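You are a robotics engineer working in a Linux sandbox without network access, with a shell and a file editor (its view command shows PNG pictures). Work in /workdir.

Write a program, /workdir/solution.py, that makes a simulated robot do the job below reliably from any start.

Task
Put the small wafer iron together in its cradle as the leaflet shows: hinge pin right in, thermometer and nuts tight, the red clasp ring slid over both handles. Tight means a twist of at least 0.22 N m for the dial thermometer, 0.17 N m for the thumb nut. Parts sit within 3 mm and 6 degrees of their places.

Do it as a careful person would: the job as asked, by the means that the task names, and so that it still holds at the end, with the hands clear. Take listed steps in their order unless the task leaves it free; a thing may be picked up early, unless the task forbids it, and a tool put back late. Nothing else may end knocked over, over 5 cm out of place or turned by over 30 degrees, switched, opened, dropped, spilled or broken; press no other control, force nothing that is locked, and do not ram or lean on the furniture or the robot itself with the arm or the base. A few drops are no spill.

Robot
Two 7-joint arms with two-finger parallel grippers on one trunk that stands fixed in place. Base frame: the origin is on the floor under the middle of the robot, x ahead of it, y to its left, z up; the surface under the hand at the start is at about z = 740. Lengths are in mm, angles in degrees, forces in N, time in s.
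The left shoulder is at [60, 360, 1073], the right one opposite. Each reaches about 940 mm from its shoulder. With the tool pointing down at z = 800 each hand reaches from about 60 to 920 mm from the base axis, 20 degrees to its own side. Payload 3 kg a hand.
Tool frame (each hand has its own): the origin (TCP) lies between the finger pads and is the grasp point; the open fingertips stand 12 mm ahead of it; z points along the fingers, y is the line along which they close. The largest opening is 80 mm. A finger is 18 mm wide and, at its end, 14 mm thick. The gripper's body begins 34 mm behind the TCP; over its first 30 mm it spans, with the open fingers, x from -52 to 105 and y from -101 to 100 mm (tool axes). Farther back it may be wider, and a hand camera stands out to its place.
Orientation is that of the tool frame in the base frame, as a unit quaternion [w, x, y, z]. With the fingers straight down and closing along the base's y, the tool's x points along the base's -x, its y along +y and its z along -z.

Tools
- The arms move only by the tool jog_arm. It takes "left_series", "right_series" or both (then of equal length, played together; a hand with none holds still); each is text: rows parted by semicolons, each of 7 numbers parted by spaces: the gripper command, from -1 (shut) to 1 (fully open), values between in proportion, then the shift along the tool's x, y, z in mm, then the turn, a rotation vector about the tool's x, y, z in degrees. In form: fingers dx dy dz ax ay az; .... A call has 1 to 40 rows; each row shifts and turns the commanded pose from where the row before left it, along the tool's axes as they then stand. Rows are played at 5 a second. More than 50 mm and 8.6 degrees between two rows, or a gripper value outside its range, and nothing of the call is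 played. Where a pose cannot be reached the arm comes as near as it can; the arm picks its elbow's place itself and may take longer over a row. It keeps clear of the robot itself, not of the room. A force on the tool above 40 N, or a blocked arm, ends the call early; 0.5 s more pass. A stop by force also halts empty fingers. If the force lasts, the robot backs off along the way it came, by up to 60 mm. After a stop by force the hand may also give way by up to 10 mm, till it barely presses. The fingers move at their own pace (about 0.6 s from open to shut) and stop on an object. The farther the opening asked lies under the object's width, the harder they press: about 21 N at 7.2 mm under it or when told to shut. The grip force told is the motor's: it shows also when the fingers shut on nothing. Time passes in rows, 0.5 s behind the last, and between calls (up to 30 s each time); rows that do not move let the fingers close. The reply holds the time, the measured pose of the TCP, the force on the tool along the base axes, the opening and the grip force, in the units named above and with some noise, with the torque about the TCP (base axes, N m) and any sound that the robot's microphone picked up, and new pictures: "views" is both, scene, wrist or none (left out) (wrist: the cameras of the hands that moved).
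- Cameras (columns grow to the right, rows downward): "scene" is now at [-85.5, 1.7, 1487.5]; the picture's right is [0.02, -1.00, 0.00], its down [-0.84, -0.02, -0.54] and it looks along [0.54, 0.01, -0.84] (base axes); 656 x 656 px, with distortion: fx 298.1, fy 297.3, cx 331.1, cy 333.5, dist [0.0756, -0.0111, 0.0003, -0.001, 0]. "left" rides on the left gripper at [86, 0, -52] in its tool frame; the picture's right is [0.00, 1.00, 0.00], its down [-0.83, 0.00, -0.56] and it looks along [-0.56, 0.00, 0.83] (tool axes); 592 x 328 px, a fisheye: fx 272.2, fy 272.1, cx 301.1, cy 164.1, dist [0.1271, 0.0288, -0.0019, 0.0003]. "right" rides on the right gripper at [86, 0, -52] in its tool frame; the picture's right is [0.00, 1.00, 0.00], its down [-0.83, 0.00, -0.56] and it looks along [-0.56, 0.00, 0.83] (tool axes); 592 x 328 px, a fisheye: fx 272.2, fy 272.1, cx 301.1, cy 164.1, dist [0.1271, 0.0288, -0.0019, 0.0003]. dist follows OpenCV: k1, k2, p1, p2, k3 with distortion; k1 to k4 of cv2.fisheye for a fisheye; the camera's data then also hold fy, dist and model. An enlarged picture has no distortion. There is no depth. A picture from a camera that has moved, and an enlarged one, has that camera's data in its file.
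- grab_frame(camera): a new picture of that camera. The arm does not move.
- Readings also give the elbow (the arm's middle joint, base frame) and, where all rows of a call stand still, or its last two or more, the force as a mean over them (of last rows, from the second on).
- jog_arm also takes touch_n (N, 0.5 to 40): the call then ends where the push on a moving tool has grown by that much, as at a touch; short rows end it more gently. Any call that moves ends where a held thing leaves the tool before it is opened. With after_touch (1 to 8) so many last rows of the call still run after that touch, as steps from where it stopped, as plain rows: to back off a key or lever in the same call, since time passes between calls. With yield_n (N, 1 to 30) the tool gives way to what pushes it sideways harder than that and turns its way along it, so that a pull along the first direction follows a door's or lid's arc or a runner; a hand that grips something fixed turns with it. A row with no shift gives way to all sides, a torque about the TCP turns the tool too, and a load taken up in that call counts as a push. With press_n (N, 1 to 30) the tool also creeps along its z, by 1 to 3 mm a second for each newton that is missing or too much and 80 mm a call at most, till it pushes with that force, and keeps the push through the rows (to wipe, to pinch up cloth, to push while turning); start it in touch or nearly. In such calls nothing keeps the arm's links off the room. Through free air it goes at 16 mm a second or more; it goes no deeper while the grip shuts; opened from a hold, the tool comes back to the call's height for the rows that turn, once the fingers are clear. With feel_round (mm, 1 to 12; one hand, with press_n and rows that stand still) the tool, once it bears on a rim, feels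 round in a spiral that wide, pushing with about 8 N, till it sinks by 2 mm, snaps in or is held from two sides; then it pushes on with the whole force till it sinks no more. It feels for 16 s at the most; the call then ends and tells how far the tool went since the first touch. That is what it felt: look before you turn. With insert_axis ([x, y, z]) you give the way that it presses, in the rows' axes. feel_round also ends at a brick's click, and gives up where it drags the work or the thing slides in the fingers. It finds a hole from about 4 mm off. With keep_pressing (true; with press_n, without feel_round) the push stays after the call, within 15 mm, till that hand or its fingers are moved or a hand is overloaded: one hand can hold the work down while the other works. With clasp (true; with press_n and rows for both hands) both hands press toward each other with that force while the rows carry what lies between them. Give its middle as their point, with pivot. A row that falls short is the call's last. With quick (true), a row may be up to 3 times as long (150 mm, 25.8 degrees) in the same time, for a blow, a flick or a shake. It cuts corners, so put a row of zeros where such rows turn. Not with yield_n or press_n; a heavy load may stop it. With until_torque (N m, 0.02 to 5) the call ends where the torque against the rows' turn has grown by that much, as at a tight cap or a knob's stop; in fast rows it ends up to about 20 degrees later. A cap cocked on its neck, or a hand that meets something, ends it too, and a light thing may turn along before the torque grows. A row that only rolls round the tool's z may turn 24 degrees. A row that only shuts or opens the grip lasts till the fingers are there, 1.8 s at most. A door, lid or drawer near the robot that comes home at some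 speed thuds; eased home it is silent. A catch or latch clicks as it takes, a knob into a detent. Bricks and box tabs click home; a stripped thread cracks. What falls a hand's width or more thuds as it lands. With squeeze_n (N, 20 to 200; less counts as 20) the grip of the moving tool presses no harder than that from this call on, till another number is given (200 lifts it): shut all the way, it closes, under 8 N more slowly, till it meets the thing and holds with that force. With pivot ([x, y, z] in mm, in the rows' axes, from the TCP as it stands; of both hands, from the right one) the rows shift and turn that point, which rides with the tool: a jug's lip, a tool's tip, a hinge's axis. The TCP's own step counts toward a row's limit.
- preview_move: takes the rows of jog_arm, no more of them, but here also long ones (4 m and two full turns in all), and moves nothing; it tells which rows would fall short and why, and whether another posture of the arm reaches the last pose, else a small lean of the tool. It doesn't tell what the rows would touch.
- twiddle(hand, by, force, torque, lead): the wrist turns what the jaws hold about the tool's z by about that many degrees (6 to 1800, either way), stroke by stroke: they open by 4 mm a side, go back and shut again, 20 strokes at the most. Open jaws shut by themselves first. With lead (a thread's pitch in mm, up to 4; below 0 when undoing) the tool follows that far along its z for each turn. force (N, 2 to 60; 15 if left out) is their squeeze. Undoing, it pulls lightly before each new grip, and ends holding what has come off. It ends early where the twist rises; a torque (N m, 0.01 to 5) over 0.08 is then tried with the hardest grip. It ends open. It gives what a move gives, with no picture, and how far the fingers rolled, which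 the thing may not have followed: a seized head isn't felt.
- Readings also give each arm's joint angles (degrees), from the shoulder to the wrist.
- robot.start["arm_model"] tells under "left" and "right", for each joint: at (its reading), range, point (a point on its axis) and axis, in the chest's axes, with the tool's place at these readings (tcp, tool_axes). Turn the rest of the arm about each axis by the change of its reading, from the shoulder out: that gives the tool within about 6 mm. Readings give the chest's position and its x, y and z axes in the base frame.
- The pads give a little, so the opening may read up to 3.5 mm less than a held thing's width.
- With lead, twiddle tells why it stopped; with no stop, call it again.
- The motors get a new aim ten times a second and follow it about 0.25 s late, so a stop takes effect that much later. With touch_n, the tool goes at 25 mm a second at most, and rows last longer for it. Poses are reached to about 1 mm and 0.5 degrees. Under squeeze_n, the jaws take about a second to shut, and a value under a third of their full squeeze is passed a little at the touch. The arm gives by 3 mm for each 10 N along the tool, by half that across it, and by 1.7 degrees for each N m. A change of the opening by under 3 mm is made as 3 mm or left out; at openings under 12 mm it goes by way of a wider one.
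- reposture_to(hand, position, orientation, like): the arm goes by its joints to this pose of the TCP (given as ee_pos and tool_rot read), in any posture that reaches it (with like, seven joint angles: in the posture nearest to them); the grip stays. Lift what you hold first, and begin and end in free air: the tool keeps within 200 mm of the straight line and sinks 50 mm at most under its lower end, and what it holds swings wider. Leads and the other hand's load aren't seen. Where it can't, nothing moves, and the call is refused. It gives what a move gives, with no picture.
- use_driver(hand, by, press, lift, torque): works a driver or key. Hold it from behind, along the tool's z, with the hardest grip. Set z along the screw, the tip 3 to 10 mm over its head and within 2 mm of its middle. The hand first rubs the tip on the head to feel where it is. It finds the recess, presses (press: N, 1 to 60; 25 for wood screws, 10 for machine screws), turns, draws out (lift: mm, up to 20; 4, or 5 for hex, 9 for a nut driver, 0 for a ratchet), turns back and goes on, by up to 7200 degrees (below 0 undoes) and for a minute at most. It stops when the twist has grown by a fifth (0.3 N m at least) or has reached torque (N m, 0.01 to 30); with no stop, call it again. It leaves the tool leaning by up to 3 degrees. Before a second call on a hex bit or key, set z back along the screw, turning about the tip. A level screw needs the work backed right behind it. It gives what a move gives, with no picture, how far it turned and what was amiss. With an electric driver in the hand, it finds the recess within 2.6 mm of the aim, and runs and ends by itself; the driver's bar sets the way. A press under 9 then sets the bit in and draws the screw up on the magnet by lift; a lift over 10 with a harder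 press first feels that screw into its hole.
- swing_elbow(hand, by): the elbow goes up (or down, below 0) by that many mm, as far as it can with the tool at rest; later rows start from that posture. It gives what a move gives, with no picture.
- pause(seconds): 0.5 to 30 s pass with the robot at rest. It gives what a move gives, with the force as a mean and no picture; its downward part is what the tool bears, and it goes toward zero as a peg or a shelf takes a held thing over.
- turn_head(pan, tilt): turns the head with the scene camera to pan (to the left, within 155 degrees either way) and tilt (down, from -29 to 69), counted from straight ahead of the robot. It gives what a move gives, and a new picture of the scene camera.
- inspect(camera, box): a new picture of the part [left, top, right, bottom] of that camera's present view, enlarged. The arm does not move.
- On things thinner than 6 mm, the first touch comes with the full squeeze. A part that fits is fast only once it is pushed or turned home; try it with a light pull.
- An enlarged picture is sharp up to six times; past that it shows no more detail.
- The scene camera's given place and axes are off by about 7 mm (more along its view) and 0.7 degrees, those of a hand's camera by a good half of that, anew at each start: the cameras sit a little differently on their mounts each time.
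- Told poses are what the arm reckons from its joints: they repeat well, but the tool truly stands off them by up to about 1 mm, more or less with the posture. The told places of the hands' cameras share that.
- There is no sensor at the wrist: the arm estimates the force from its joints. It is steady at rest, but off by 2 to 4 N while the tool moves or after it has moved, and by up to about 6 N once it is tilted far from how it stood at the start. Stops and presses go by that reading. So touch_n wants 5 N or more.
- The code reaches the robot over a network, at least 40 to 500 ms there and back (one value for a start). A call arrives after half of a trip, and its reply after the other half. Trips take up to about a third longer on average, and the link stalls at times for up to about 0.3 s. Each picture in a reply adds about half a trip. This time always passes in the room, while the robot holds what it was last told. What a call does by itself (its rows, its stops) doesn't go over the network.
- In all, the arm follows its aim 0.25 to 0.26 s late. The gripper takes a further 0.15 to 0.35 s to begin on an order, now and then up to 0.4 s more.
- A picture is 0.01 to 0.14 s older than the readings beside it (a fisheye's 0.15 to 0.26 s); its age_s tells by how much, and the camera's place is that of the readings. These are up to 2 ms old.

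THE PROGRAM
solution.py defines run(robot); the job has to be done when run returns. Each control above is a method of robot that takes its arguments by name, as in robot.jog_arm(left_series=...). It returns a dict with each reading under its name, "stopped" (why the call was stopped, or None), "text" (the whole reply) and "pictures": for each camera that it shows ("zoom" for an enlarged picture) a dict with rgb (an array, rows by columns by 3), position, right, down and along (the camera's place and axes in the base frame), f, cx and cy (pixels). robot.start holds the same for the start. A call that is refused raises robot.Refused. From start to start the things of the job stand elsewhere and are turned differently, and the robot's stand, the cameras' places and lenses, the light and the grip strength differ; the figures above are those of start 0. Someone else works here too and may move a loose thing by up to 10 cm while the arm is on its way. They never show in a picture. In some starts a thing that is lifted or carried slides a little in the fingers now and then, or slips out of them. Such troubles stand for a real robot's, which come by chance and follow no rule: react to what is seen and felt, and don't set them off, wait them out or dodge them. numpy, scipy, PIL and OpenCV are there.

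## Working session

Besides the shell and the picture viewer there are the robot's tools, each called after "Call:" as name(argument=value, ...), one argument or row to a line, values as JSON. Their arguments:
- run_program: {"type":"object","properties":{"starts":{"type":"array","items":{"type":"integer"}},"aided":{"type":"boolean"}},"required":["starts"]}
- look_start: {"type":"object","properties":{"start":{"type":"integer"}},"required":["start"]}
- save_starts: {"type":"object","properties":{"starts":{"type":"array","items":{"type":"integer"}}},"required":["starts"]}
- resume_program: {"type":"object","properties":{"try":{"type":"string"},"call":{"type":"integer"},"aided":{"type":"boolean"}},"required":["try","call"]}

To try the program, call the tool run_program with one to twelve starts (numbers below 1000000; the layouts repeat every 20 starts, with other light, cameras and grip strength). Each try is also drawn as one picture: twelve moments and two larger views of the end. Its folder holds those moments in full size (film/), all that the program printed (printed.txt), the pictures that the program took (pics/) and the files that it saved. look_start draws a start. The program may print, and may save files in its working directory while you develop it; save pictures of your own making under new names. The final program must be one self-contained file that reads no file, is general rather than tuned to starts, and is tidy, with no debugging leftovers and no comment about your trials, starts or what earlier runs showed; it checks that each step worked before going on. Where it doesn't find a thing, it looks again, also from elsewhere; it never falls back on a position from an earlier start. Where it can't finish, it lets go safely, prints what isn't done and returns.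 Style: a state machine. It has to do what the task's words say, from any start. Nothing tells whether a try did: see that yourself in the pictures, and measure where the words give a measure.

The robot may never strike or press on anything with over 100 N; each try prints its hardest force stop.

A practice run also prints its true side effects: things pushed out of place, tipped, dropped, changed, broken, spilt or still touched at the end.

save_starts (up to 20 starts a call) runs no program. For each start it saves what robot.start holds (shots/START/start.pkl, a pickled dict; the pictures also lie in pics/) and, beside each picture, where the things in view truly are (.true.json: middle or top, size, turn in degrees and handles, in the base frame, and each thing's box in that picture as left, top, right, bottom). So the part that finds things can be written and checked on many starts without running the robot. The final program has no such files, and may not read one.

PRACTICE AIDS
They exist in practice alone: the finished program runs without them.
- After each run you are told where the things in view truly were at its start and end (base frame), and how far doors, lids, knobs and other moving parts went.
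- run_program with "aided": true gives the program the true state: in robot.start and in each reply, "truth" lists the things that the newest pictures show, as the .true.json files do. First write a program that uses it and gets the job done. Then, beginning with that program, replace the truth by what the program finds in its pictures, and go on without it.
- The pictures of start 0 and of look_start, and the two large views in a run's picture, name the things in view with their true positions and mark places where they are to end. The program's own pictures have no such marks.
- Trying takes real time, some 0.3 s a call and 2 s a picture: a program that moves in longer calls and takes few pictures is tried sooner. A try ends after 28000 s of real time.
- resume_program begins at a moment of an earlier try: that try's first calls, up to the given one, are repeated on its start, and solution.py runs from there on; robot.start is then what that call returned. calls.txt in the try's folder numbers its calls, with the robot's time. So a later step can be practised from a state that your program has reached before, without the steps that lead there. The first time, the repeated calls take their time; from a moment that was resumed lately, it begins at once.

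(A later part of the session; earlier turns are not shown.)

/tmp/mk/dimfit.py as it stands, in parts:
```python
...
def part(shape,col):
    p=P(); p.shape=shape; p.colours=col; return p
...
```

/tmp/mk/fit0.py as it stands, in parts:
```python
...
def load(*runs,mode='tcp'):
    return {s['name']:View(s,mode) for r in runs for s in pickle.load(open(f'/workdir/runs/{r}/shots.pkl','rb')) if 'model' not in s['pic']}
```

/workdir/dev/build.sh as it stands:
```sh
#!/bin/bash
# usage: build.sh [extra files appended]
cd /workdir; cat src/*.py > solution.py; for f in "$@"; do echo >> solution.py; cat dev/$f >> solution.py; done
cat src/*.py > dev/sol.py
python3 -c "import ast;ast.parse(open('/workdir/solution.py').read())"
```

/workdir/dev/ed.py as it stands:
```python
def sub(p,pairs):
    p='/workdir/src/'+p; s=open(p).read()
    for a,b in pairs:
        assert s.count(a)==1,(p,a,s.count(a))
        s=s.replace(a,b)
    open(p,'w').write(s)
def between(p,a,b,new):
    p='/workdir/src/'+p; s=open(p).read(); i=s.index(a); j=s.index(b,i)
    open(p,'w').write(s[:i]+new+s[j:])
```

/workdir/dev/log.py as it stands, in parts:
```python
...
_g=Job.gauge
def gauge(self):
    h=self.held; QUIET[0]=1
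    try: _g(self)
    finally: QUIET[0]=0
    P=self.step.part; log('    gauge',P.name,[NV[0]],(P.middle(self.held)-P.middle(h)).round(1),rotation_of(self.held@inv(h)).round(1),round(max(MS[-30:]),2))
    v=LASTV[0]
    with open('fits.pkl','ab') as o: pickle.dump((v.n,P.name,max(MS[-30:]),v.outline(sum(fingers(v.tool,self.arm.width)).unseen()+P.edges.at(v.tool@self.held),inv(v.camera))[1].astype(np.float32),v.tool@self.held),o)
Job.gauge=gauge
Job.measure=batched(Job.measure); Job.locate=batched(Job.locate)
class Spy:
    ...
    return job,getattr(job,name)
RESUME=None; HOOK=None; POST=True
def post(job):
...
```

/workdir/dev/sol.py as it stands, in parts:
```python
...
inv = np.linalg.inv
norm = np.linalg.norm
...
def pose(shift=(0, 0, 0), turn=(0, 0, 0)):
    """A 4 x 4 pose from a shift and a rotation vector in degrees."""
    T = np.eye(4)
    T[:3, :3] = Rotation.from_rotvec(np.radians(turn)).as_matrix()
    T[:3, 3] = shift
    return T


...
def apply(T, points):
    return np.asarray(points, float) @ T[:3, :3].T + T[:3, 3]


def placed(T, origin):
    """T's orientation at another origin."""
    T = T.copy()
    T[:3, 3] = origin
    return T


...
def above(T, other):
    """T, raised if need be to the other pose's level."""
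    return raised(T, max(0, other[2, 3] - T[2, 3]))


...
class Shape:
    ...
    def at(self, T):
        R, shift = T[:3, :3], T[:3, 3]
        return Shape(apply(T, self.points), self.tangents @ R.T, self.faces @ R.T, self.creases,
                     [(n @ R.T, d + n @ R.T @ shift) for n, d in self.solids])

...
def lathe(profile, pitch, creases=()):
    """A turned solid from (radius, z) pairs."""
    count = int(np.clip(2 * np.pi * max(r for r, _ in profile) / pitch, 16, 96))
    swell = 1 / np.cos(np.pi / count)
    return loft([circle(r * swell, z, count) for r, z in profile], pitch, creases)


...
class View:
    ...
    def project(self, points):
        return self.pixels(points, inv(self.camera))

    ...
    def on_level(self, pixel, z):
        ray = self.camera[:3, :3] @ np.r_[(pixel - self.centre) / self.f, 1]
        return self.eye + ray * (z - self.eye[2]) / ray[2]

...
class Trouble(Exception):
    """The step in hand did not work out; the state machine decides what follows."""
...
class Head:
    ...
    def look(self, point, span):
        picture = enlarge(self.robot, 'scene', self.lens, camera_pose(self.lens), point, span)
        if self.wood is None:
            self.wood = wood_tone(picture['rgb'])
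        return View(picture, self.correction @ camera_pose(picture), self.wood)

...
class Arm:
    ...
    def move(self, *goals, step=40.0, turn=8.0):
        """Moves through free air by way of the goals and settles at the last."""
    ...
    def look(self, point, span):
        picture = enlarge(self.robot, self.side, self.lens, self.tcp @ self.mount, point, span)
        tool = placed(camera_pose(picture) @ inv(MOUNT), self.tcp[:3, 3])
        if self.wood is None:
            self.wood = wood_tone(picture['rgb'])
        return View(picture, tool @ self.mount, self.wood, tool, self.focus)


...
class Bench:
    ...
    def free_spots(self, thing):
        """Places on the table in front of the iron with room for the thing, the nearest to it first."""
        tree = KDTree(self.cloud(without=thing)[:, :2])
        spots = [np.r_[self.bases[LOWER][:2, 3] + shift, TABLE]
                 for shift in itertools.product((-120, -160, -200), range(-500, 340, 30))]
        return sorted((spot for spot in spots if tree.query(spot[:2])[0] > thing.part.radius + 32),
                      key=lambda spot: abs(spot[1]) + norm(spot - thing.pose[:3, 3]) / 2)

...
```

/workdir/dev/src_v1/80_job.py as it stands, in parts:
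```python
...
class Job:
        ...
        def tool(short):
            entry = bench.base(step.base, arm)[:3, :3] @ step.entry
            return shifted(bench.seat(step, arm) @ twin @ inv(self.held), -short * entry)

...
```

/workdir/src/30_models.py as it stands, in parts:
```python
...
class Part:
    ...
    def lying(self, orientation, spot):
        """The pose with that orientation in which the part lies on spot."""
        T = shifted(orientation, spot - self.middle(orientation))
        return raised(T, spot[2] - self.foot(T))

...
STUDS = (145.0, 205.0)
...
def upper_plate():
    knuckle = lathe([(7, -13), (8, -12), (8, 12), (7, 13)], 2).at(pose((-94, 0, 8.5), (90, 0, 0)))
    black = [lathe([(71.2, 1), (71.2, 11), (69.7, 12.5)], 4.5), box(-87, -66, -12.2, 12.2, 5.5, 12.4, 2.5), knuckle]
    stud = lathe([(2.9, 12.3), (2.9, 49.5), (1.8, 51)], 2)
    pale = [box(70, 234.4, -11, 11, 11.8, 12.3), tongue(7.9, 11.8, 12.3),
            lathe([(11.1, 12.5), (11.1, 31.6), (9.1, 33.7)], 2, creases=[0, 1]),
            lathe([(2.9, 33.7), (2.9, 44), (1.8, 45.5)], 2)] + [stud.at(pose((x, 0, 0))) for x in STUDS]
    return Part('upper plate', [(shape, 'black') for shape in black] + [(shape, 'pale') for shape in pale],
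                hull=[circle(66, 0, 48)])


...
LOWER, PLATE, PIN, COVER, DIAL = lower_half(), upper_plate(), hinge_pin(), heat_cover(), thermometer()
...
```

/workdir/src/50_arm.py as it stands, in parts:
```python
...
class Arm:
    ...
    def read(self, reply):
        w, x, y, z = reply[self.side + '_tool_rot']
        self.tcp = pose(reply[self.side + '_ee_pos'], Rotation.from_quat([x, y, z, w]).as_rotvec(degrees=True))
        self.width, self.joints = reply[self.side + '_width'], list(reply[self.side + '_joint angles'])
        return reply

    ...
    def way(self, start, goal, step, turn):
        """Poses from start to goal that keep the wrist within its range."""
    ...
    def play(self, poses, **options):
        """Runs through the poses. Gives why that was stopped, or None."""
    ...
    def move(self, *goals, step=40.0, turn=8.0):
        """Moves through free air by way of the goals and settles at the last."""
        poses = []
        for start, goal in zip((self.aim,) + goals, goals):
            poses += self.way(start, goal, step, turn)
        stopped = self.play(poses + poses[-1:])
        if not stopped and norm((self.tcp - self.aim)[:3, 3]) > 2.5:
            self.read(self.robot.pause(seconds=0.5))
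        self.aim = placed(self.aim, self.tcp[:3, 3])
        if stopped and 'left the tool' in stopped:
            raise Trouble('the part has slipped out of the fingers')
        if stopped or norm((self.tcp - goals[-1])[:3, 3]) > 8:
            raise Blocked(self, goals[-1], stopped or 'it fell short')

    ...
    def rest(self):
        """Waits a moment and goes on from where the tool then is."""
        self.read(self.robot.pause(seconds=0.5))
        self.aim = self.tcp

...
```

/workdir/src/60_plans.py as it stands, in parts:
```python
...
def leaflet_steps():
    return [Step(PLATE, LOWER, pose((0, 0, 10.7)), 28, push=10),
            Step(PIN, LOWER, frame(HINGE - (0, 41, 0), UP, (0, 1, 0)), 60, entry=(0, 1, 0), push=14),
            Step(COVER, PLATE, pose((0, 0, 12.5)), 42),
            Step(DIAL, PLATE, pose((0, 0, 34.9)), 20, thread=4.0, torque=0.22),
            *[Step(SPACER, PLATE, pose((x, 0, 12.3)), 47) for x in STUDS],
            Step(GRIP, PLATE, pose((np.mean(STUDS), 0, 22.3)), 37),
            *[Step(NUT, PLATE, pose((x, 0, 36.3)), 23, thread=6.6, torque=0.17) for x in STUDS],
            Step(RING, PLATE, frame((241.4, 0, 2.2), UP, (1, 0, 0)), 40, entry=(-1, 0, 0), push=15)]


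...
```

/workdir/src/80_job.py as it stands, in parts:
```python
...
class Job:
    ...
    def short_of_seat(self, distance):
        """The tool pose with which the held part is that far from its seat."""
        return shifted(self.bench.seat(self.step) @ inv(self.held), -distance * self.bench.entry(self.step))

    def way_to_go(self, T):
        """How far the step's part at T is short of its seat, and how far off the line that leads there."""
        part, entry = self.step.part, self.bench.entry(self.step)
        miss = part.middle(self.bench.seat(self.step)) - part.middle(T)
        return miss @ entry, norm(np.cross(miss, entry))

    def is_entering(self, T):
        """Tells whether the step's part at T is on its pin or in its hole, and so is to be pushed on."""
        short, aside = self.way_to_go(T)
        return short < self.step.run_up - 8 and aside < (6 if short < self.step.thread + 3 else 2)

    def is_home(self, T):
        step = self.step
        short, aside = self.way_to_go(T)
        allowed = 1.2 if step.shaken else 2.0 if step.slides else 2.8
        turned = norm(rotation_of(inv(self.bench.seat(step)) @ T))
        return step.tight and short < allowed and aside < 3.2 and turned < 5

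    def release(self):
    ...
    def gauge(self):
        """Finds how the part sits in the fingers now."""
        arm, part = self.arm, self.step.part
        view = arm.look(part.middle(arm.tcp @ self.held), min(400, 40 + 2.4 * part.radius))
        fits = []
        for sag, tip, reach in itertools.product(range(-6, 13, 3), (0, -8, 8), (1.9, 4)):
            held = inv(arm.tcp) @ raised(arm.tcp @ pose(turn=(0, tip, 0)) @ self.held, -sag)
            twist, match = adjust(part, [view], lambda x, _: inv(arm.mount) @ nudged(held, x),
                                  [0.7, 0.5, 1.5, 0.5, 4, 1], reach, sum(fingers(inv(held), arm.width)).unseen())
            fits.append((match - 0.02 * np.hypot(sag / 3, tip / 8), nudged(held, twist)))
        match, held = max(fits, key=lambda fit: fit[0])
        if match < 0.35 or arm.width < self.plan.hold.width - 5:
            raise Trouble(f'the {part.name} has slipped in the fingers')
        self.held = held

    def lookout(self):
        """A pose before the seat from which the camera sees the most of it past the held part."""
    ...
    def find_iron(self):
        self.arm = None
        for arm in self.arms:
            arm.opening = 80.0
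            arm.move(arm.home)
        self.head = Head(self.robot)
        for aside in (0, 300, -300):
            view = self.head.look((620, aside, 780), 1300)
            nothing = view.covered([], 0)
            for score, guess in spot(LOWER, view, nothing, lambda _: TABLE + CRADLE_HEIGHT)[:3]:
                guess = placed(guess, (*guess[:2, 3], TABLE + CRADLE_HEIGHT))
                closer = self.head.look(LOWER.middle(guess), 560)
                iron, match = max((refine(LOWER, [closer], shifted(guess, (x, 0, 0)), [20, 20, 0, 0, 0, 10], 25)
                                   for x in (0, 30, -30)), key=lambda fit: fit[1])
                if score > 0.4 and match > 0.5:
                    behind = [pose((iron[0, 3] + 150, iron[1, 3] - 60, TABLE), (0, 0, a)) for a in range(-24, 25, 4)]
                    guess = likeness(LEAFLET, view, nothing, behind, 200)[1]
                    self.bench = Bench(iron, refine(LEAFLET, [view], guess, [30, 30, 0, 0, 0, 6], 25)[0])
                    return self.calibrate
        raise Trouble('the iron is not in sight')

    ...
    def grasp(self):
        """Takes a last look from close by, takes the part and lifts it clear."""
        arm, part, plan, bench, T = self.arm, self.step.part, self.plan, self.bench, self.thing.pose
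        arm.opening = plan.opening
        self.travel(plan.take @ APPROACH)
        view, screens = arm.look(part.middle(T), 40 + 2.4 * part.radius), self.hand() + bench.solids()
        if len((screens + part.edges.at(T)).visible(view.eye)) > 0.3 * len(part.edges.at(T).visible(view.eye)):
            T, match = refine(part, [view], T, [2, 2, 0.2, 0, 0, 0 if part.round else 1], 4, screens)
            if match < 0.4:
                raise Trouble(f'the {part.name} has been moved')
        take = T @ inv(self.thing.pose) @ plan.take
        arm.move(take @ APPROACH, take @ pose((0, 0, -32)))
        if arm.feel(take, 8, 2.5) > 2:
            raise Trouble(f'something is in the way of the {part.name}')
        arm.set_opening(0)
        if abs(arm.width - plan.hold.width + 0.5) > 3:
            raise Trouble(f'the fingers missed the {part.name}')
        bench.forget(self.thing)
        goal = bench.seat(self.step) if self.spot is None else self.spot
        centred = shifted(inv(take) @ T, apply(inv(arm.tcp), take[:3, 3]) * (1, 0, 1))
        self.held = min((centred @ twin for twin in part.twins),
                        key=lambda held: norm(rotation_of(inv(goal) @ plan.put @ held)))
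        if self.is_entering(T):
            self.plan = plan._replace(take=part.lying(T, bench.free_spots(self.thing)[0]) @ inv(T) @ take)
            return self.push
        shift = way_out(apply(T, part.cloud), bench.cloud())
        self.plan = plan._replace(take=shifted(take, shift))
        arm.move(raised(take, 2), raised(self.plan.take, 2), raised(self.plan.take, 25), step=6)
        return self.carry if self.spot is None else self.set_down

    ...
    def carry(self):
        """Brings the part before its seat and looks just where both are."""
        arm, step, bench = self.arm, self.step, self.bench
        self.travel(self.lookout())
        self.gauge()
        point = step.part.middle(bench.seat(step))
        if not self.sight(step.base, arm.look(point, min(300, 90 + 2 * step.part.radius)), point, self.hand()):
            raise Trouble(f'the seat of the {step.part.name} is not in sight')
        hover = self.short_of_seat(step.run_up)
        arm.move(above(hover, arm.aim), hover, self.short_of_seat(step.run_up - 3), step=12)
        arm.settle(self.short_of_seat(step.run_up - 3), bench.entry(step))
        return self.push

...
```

View /tmp/m.png

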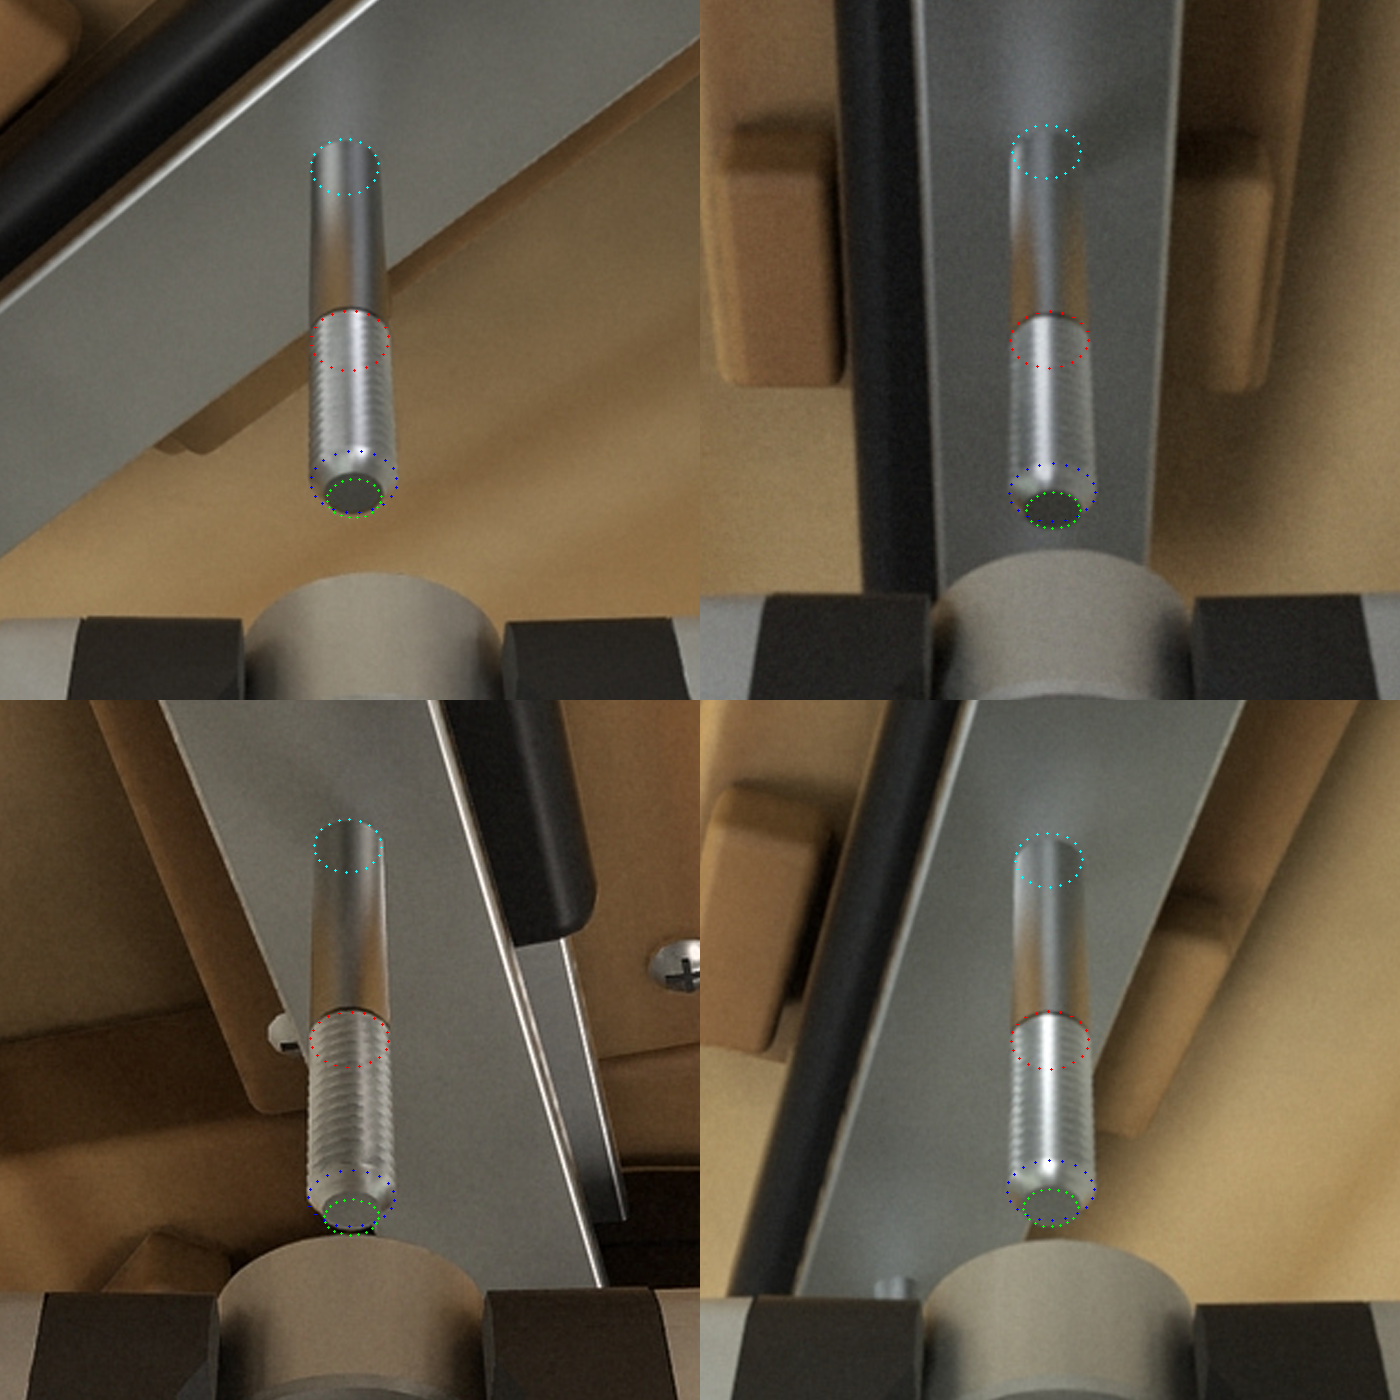

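```bash
cd /workdir/dev; cat > e40.py <<'E'
from ed import *
sub('30_models.py',[
("stud = lathe([(2.9, 12.3), (2.9, 49.5), (1.8, 51)], 2)","stud = lathe([(2.9, 12.3), (2.9, 35), (2.9, 49.5), (1.8, 50.9)], 2, creases=[1, 3])"),
("""            lathe([(2.9, 33.7), (2.9, 44), (1.8, 45.5)], 2)] + [stud.at(pose((x, 0, 0))) for x in STUDS]""",
"""            lathe([(2.9, 33.7), (2.9, 44), (1.8, 45.5)], 2, creases=[2]), *[stud.at(pose((x, 0, 0))) for x in STUDS]]"""),
])
sub('60_plans.py',[("(241.4, 0, 2.2)","(242, 0, 2.2)")])
sub('50_arm.py',[
("""        if not stopped and norm((self.tcp - self.aim)[:3, 3]) > 2.5:
            self.read(self.robot.pause(seconds=0.5))
""","""        if not stopped and 2.5 < norm((self.tcp - self.aim)[:3, 3]) < 20:
            self.rest()
            stopped = self.play(self.way(self.aim, goals[-1], step, turn) + poses[-1:])
"""),
])
sub('80_job.py',[
("""[20, 20, 0, 0, 0, 10], 25)
                                   for x in (0, 30, -30)), key=lambda fit: fit[1])
                if score > 0.4 and match > 0.5:
""","""[20, 20, 10, 0, 0, 10], 25)
                                   for x in (0, 30, -30)), key=lambda fit: fit[1])
                if score > 0.4 and match > 0.6:
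                    iron = placed(iron, closer.on_level(closer.project(iron[:3, 3]), guess[2, 3]))
"""),
("""        short, aside = self.way_to_go(T)
        return short < self.step.run_up - 8 and aside < (6 if short < self.step.thread + 3 else 2)
""","""        step, (short, aside) = self.step, self.way_to_go(T)
        return step.part is not PLATE and short < step.run_up - 8 and aside < (6 if short < step.thread + 3 else 2)
"""),
("""        return step.tight and short < allowed and aside < 3.2 and turned < 5
""","""        return step.tight and short < allowed and aside < (5 if step.part is PLATE else 3.2) and turned < 5
"""),
("""            self.plan = plan._replace(take=part.lying(T, bench.free_spots(self.thing)[0]) @ inv(T) @ take)
""","""            for place in bench.free_spots(self.thing)[:1]:
                self.plan = plan._replace(take=part.lying(T, place) @ inv(T) @ take)
"""),
])
E
python3 e40.py; cd ..; dev/build.sh log.py; cd dev; V=-v timeout 550 python3 m11.py 031_start82 031_start80 031_start83 031_start57 | grep -v "lower half"
```

```text
031_start82
  carry heat cover   upper plate v36 old 0.86 new 0.84 diff [-0.4  0.  -0.1] off [ 0.4  0.1 -0.5] 0.4s
  check heat cover   upper plate v37 old 0.76 new 0.73 diff [ 0.   0.  -0.1] off [ 1.6  0.6 -0.3] 0.4s
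  carry thermometer  upper plate v43 old 0.67 new 0.64 diff [-0.  0.  0.] off [ 2.6 -1.9  0.5] 0.4s
  check thermometer  upper plate v44 old 0.57 new 0.56 diff [-0.  0. -0.] off [ 6.3 -1.   0.1] 0.4s
  carry spacer       upper plate v53 old 0.85 new 0.92 diff [-0.1  3.  -0.1] off [ 6.9  1.3 -0.4] 0.4s  <<<<
  carry spacer       upper plate v60 old 0.78 new 0.79 diff [-0.   0.  -0.1] off [ 3.   2.1 -0.5] 0.5s
  check spacer       upper plate v61 old 0.84 new 0.73 diff [-0.4  0.3  0.2] off [ 3.4  1.7 -0.1] 0.4s
  carry spacer       upper plate v67 old 0.87 new 0.88 diff [0.2 0.  0. ] off [2.4 0.5 0. ] 0.5s
  check spacer       upper plate v68 old 0.97 new 0.94 diff [ 0.1 -0.   0.1] off [2.9 0.7 0. ] 0.4s
  carry handle grip  upper plate v79 old 0.61 new 0.59 diff [-0.2  0.2  0.1] off [3.  0.1 0.3] 0.5s
  check handle grip  upper plate v80 old 0.62 new 0.61 diff [-0.   0.2 -0. ] off [ 3.5  0.3 -0.3] 0.5s
  carry thumb nut    upper plate v86 old 0.67 new 0.68 diff [ 0.   0.2 -0.2] off [ 3.4  1.  -0.3] 0.6s
  check thumb nut    upper plate v87 old 0.61 new 0.61 diff [ 0.  -0.  -0.1] off [-1.1  1.  -0. ] 0.6s
  carry thumb nut    upper plate v94 old 0.67 new 0.63 diff [-0.  0. -0.] off [-0.4  1.2  0.1] 0.5s
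  check thumb nut    upper plate v95 old 0.77 new 0.75 diff [ 0.   0.1 -0.1] off [-3.3  0.2  0.1] 0.6s
  line_uphinge pin    upper plate v99 old 0.70 new 0.78 diff [ 0.1 -0.2  0.1] off [-4.5 -0.7  0.2] 0.5s
  line_uphinge pin    upper plate v100 old 0.69 new 0.66 diff [0.2 0.  0. ] off [ 0.1 -0.1  0.1] 0.5s
  carry clasp ring   upper plate v106 old 0.69 new 0.69 diff [-0.  0. -0.] off [-0.1  0.1 -0.1] 0.5s
  check clasp ring   upper plate v107 old 0.66 new 0.65 diff [0. 0. 0.] off [-1.4  2.4  0.1] 0.4s
031_start80
  carry heat cover   upper plate v40 old 0.83 new 0.83 diff [-3.   0.  -0.1] off [-0.5 -0.6 -0. ] 0.3s  <<<<
  check heat cover   upper plate v41 old 0.67 new 0.63 diff [0.2 0.7 0.1] off [ 1.1 -0.1  0.2] 0.4s
  carry thermometer  upper plate v47 old 0.74 new 0.74 diff [-1.4  0.   0. ] off [ 0.8 -1.4 -0.2] 0.4s  <<<<
  check thermometer  upper plate v48 old 0.69 new 0.66 diff [-0.3  0.  -0. ] off [ 4.1 -1.1 -0.3] 0.3s
  carry spacer       upper plate v55 old 0.89 new 0.90 diff [ 0.  -0.1 -0. ] off [3.7 0.2 0. ] 0.3s
  check spacer       upper plate v56 old 0.92 new 0.91 diff [ 0.  -0.1 -0. ] off [ 4.   0.1 -0. ] 0.3s
  carry spacer       upper plate v62 old 0.89 new 0.89 diff [-0.   0.  -0.1] off [ 4.2 -0.2 -0.2] 0.5s
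  check spacer       upper plate v63 old 0.79 new 0.78 diff [ 1.  -0.  -0.1] off [ 4.7 -0.  -0.1] 0.4s  <<<<
  carry handle grip  upper plate v69 old 0.66 new 0.63 diff [ 0.4  0.  -0. ] off [5.  0.5 0. ] 0.4s
  check handle grip  upper plate v70 old 0.71 new 0.77 diff [-0.1  1.1 -0.4] off [ 4.7  0.5 -0.5] 0.5s  <<<<
  carry thumb nut    upper plate v76 old 0.58 new 0.55 diff [-0.2  0.  -0.1] off [ 4.8  0.2 -0. ] 0.4s
  check thumb nut    upper plate v77 old 0.63 new 0.62 diff [-0.  -0.3  0. ] off [ 2.8 -1.3  0.1] 0.4s
  carry thumb nut    upper plate v84 old 0.60 new 0.63 diff [-0. -0.  0.] off [ 3.7 -1.2 -0.2] 0.5s
  check thumb nut    upper plate v85 old 0.61 new 0.59 diff [0. 0. 0.] off [ 1.4 -2.1  0.2] 0.5s
  line_uphinge pin    upper plate v89 old 0.63 new 0.73 diff [-1.6 -0.   0.1] off [-0.1 -1.8 -0.1] 0.5s  <<<<
  line_uphinge pin    upper plate v90 old 0.76 new 0.77 diff [ 0.  -0.1  0. ] off [-1.2 -1.7 -0.2] 0.5s
  carry clasp ring   upper plate v96 old 0.75 new 0.73 diff [ 0. -0.  0.] off [-1.7 -0.6  0.1] 0.5s
  check clasp ring   upper plate v97 old 0.73 new 0.75 diff [-0. -0.  0.] off [-1.   2.1  0.2] 0.5s
031_start83
  carry heat cover   upper plate v36 old 0.84 new 0.79 diff [-0.1 -0.  -0.1] off [ 1.9  0.1 -0.3] 0.4s
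  check heat cover   upper plate v37 old 0.70 new 0.67 diff [0. 0. 0.] off [0.9 0.1 0.3] 0.4s
  carry thermometer  upper plate v43 old 0.70 new 0.71 diff [-0.  0.  0.] off [ 1.7 -1.  -0.1] 0.4s
  check thermometer  upper plate v44 old 0.69 new 0.69 diff [ 0.  0. -0.] off [ 7.3 -0.3  0. ] 0.4s
  carry spacer       upper plate v51 old 0.90 new 0.88 diff [ 0.   0.1 -0.2] off [ 6.7  1.2 -0.5] 0.4s
  check spacer       upper plate v52 old 0.88 new 0.84 diff [ 0.1  0.3 -0.1] off [ 6.6  1.2 -0.5] 0.4s
  carry spacer       upper plate v58 old 0.84 new 0.86 diff [ 0.   0.  -0.1] off [ 6.8  1.  -0.3] 0.4s
  check spacer       upper plate v59 old 0.74 new 0.74 diff [-0.  0. -0.] off [ 7.2  0.8 -0.2] 0.4s
  carry handle grip  upper plate v65 old 0.66 new 0.65 diff [ 0.  -0.2 -0.1] off [ 6.6  1.1 -0. ] 0.4s
  check handle grip  upper plate v66 old 0.74 new 0.74 diff [ 0.   0.3 -0.1] off [ 7.1  0.9 -0.4] 0.5s
  carry thumb nut    upper plate v72 old 0.63 new 0.63 diff [-0.   0.  -0.1] off [ 7.1  0.3 -0.2] 0.5s
  check thumb nut    upper plate v73 old 0.52 new 0.60 diff [-0.   0.2  0.2] off [1.2 0.2 0.2] 0.5s
  carry thumb nut    upper plate v82 old 0.74 new 0.74 diff [ 0.  0. -0.] off [ 0.6 -0.1 -0.1] 0.6s
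  check thumb nut    upper plate v83 old 0.76 new 0.74 diff [ 0.   0.2 -0.3] off [-0.8  1.1 -0. ] 0.5s
  line_uphinge pin    upper plate v85 old 0.75 new 0.71 diff [-0.4 -0.5  0.4] off [-0.4  0.   0.3] 0.6s
  line_uphinge pin    upper plate v86 old 0.78 new 0.76 diff [ 0.3  0.1 -0.1] off [-0.1  0.6 -0. ] 0.6s
  carry clasp ring   upper plate v92 old 0.69 new 0.73 diff [-0.1  1.  -0.1] off [-0.2  0.5 -0.3] 0.6s  <<<<
  check clasp ring   upper plate v93 old 0.74 new 0.73 diff [ 0.  0. -0.] off [-0.6  0.3  0.4] 0.6s
  check clasp ring   upper plate v95 old 0.88 new 0.72 diff [ 0.9 -0.   0. ] off [0.3 2.3 0.1] 0.6s  <<<<
  check clasp ring   upper plate v97 old 0.74 new 0.77 diff [-1.  -0.1  0.1] off [-0.7  1.7  0.3] 0.5s  <<<<
  check clasp ring   upper plate v99 old 0.72 new 0.73 diff [ 0. -0. -0.] off [-0.7  1.8  0.4] 0.6s
  check clasp ring   upper plate v101 old 0.73 new 0.74 diff [0.2 0.1 0. ] off [0.3 1.9 0.2] 0.5s
031_start57
  carry heat cover   upper plate v48 old 0.85 new 0.84 diff [-0.  0. -0.] off [-4.5  0.3 -0.1] 0.3s
  check heat cover   upper plate v49 old 0.78 new 0.76 diff [ 0.  0. -0.] off [-2.6  0.5  0.2] 0.4s
  carry thermometer  upper plate v55 old 0.69 new 0.68 diff [-0. -0.  0.] off [ 1.4 -1.3 -0.2] 0.5s
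  check thermometer  upper plate v56 old 0.66 new 0.66 diff [-0.  0.  0.] off [-1.4 -0.4 -0.1] 0.4s
  carry spacer       upper plate v63 old 0.86 new 0.86 diff [ 0.  -0.1 -0. ] off [-3.4  2.1  0.1] 0.4s
  check spacer       upper plate v64 old 0.88 new 0.88 diff [-0. -0. -0.] off [-3.5  2.1  0.2] 0.4s
  carry spacer       upper plate v70 old 0.86 new 0.88 diff [ 0.   0.  -0.2] off [-3.2  1.2 -0.3] 0.5s
  check spacer       upper plate v71 old 0.87 new 0.88 diff [-0.  -0.1 -0. ] off [-3.2  1.8 -0.1] 0.4s
  carry handle grip  upper plate v77 old 0.65 new 0.65 diff [ 0.  -0.1 -0.1] off [-2.5  0.9 -0. ] 0.4s
  check handle grip  upper plate v78 old 0.76 new 0.76 diff [0. 0. 0.] off [-2.   0.5 -0.4] 0.5s
  carry thumb nut    upper plate v84 old 0.77 new 0.72 diff [ 0.  -0.1 -0.2] off [-2.2  1.1 -0.1] 0.5s
  check thumb nut    upper plate v85 old 0.63 new 0.66 diff [ 0.  -0.1 -0.1] off [-3.2 -0.9 -0. ] 0.5s
  carry thumb nut    upper plate v94 old 0.82 new 0.77 diff [-0. -0. -0.] off [-3.4 -0.3  0. ] 0.5s
  check thumb nut    upper plate v95 old 0.85 new 0.83 diff [-0.  0.  0.] off [-6.8  1.7 -0.1] 0.5s
  line_uphinge pin    upper plate v97 old 0.66 new 0.68 diff [-0. -0. -0.] off [-6.3 -0.1  0.1] 0.5s
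  line_uphinge pin    upper plate v98 old 0.63 new 0.66 diff [ 0.1  0.9 -0.4] off [-0. -0.  0.] 0.5s  <<<<
  carry clasp ring   upper plate v104 old 0.73 new 0.76 diff [-0.2  0.1  0. ] off [ 0.2 -0.3 -0.3] 0.5s
  check clasp ring   upper plate v105 old 0.90 new 0.77 diff [-0.8 -0.1  0.1] off [-0.8  0.9  0.4] 0.5s  <<<<
```

```bash
cd /workdir; for r in runs/031_*; do echo "$(basename $r): $(awk '/^== /{s=$2" "$3} s=="check clasp" && /best clasp/{print} s=="push clasp" && /touch_n/{print}' $r/log.txt | sed -E 's/ +/ /g; s/.*best clasp ring \[([0-9]+)\].*\] ([0-9.]+) of .*\[([^]]*)\]$/v\1 m\2 (\3)/; s/.*touch_n.: ([0-9]+)\} \[([^]]*)\].*/T\1[\2]/' | tr '\n' ' ')"; done
```

```text
031_start57: T15[ 591.9 -121.9 783.5] v105 m0.86 (1.5 0.9) 
031_start66: T15[ 743.3 -121.1 784.7] v109 m0.89 (1.2 0.6) 
031_start70: T15[ 692.1 -179.2 790.3] v110 m0.91 (3.2 0.6) T15[ 691.5 -171.8 789.8] v112 m0.89 (1.8 0.4) 
031_start71: T15[ 741.3 -279.3 789.9] v165 m0.85 (4.1 0.6) T15[ 740.7 -272.9 789.2] v167 m0.87 (1.1 0.8) 
031_start80: T15[ 591.6 -170.2 785.6] v97 m0.92 (2.1 0.7) 
031_start81: T15[ 592.1 -272.5 790. ] v102 m0.86 (1. 0.8) 
031_start82: T15[ 591.2 -220.7 789.2] v107 m0.79 (1.2 0.5) 
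031_start83: T15[ 590.2 -172.5 788. ] v93 m0.92 (2. 0.5) T15[ 590.9 -173. 789.4] v95 m0.88 (2.9 0.3) T15[ 591.2 -172.4 790.4] v97 m0.91 (2.2 0.3) T15[ 591.7 -172.5 789.4] v99 m0.93 (2.2 0. ) T15[ 592.1 -173.4 789.6] v101 m0.9 (1.8 0.6) 
031_start84: T15[ 543.2 -122.2 793. ] v102 m0.88 (1.7 0.3) 
031_start85: T15[ 690.7 -172.6 789.1] v102 m0.82 (2.1 0.9) T15[ 691.8 -172.2 789.1] v104 m0.84 (1.8 0.3) 
031_start88: T15[542.3 -71. 784.6] v111 m0.84 (1.4 0.7) 
031_start89: T15[641.6 -71.9 785.5] v97 m0.88 (2.2 0.6) T15[641.7 -73. 789.7] v99 m0.89 (1.4 0.6) 
```

```bash
cd /workdir; python3 dev/vw.py 031_start83 93 95 97 99 101 -c 3 -s 520
```

```text
(no output)
```

View /tmp/m.png

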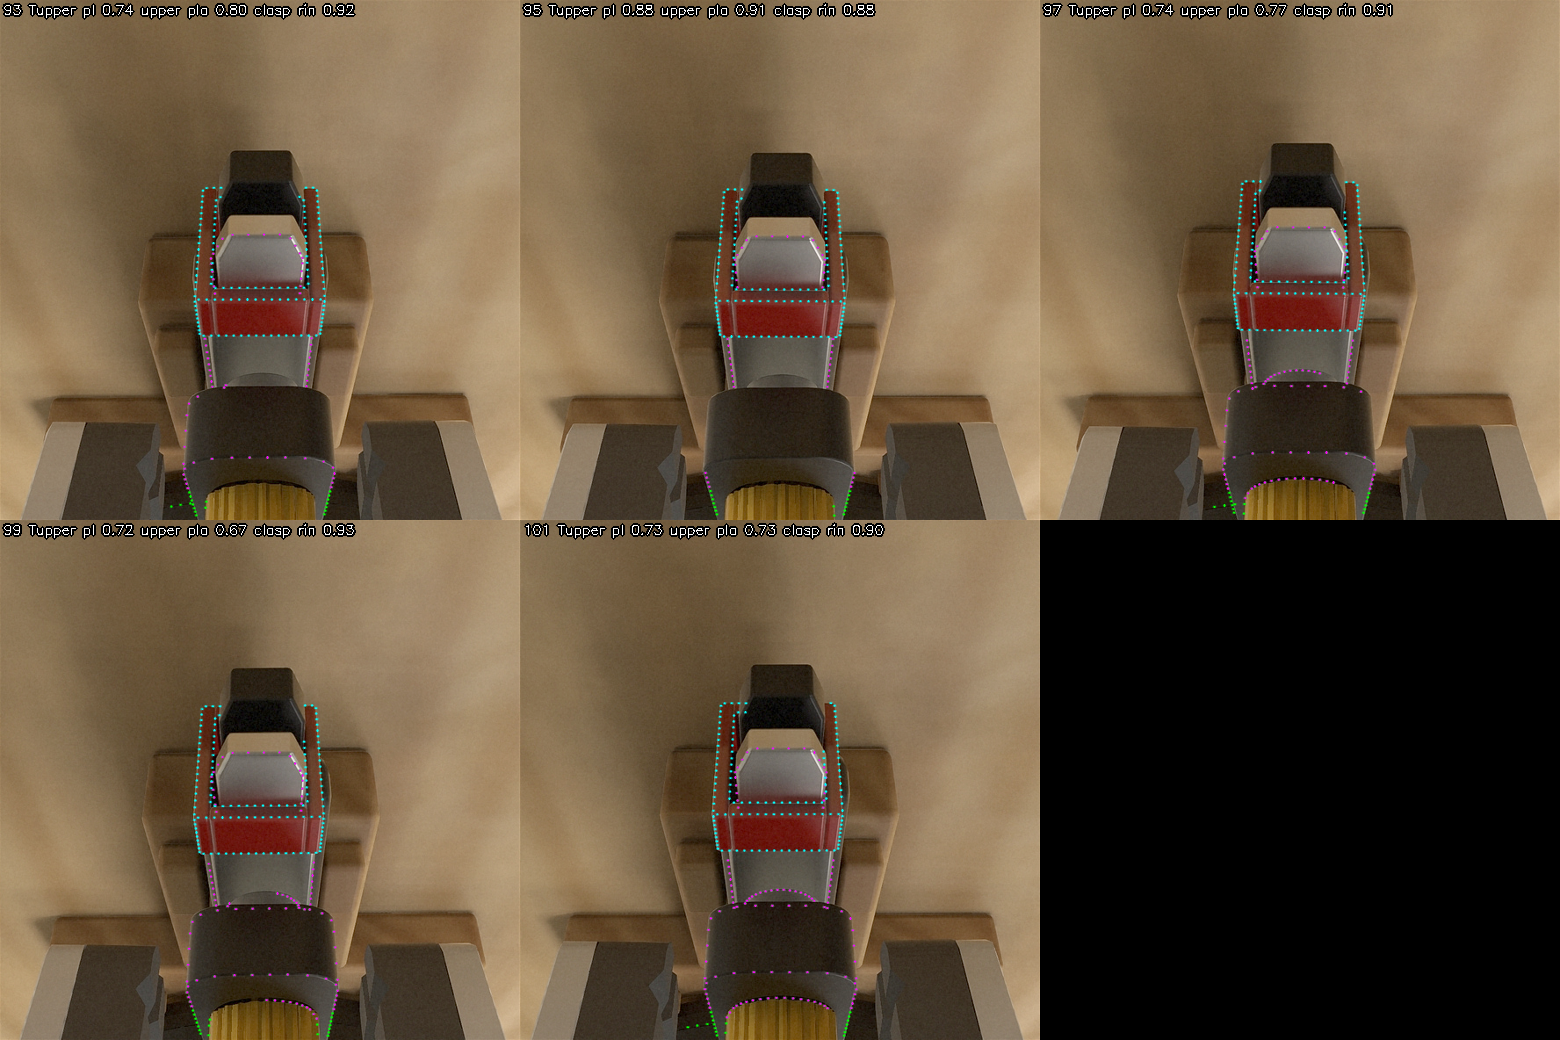

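```bash
cd /workdir/dev; cat > e41.py <<'E'
from ed import *
sub('60_plans.py',[("(242, 0, 2.2)","(242.3, 0, 2.2)")])
sub('80_job.py',[
('''        """Finds how the part sits in the fingers now."""''','''        """Finds how the part sits in the fingers now. Gives how far it has slid."""'''),
("""            raise Trouble(f'the {part.name} has slipped in the fingers')
        self.held = held
""","""            raise Trouble(f'the {part.name} has slipped in the fingers')
        before, self.held = self.held, held
        return norm(apply(held, part.cloud) - apply(before, part.cloud), axis=1).max()
"""),
('''        """Brings the part before its seat and looks just where both are."""''','''        """Brings the part before its seat and looks just where both are. A part that has slid gets a second look."""'''),
("""        self.gauge()
        point = step""","""        slid = self.gauge()
        point = step"""),
("""        arm.move(above(hover, arm.aim), hover, self.short_of_seat(step.run_up - 3), step=12)
""","""        arm.move(above(hover, arm.aim), hover, step=12)
        if slid > 2.5:
            self.gauge()
        arm.move(self.short_of_seat(step.run_up - 3), step=12)
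"""),
])
s=open('log.py').read()
s=s.replace("    try: _g(self)\n","    try: r=_g(self)\n").replace("v.tool@self.held),o)\nJob.gauge=gauge","v.tool@self.held),o)\n    return r\nJob.gauge=gauge").replace("POST=True","POST=False")
open('log.py','w').write(s)
E
python3 e41.py; cd ..; dev/build.sh log.py; cd dev; timeout 500 python3 mock.py 0 0,3,6,11 2>&1 | tail; python3 - <<'E'
import json
d=json.load(open('/workdir/start0/pics/000_scene.true.json')) if __import__('os').path.exists('/workdir/start0/pics/000_scene.true.json') else None
import glob
f=glob.glob('/workdir/shots/0/pics/*scene*.true.json')[0]
for t in json.load(open(f)) if isinstance(json.load(open(f)),list) else json.load(open(f))['things']:
    if 'ring' in str(t.get('name')) or 'pin' in str(t.get('name')): print(t)
E
```

```text
Traceback (most recent call last):
  File "/workdir/dev/mock.py", line 114, in <module>
    if s!='-v': trial(int(s),seed,verbose='-v' in sys.argv,**(dict(pm=0,pd=0) if seed==0 else {}))
                      ~~~^^^
ValueError: invalid literal for int() with base 10: '0,3,6,11'
{'name': 'hinge pin', 'centre': [424.0, -180.0, 756.0], 'size': [15.0, 15.0, 70.0], 'yaw': -90.0, 'tilt': 90, 'foot_top_z': [748.0, 763.0], 'box': [396, 314, 402, 334]}
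{'name': 'clasp ring', 'centre': [447.0, -456.0, 754.0], 'size': [14.0, 24.0, 27.0], 'yaw': 148.0, 'tilt': 0, 'foot_top_z': [740.0, 767.0], 'box': [483, 312, 496, 324]}
```

```bash
cd /workdir/dev; timeout 560 python3 mock.py 0 0 3 6 11 2>&1 | tail -8
```

```text
  File "/workdir/dev/mock.py", line 99, in trial
    try: nxt=state()
             ~~~~~^^
  File "/workdir/dev/sol.py", line 1544, in carry
    if slid > 2.5:
       ^^^^^^^^^^
TypeError: '>' not supported between instances of 'NoneType' and 'float'
```

```bash
cd /workdir/dev; grep -n -A6 "def gauge" mock.py
```

```text
(no output)
```

```bash
cd /workdir/dev; grep -n "gauge" mock.py
```

```text
85:    Job.sight=lambda *a:True; Job.gauge=lambda s:None; Job.sight_tips=lambda s:0
```

```bash
cd /workdir/dev; sed -i 's/Job.gauge=lambda s:None/Job.gauge=lambda s:0/' mock.py; timeout 560 python3 mock.py 0 0 3 6 11 2>&1 | tail -8; cd ..; dev/build.sh log.py
```

```text
0 0 OK 12s 
3 0 OK 11s 
6 0 OK 11s relay thermometer 1 43 (array([582.,  16.]), array([0., 0., 1.]))
11 0 OK 22s relay spacer 3 16.8 (array([582.,  16.]), array([0., 0., 1.])); relay spacer 2 16.8 (array([622.,  76.]), array([0., 0., 1.])); relay clasp ring 8 23.6 (array([542., -14.]), array([-1. ,  0. , -0.2]))
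```

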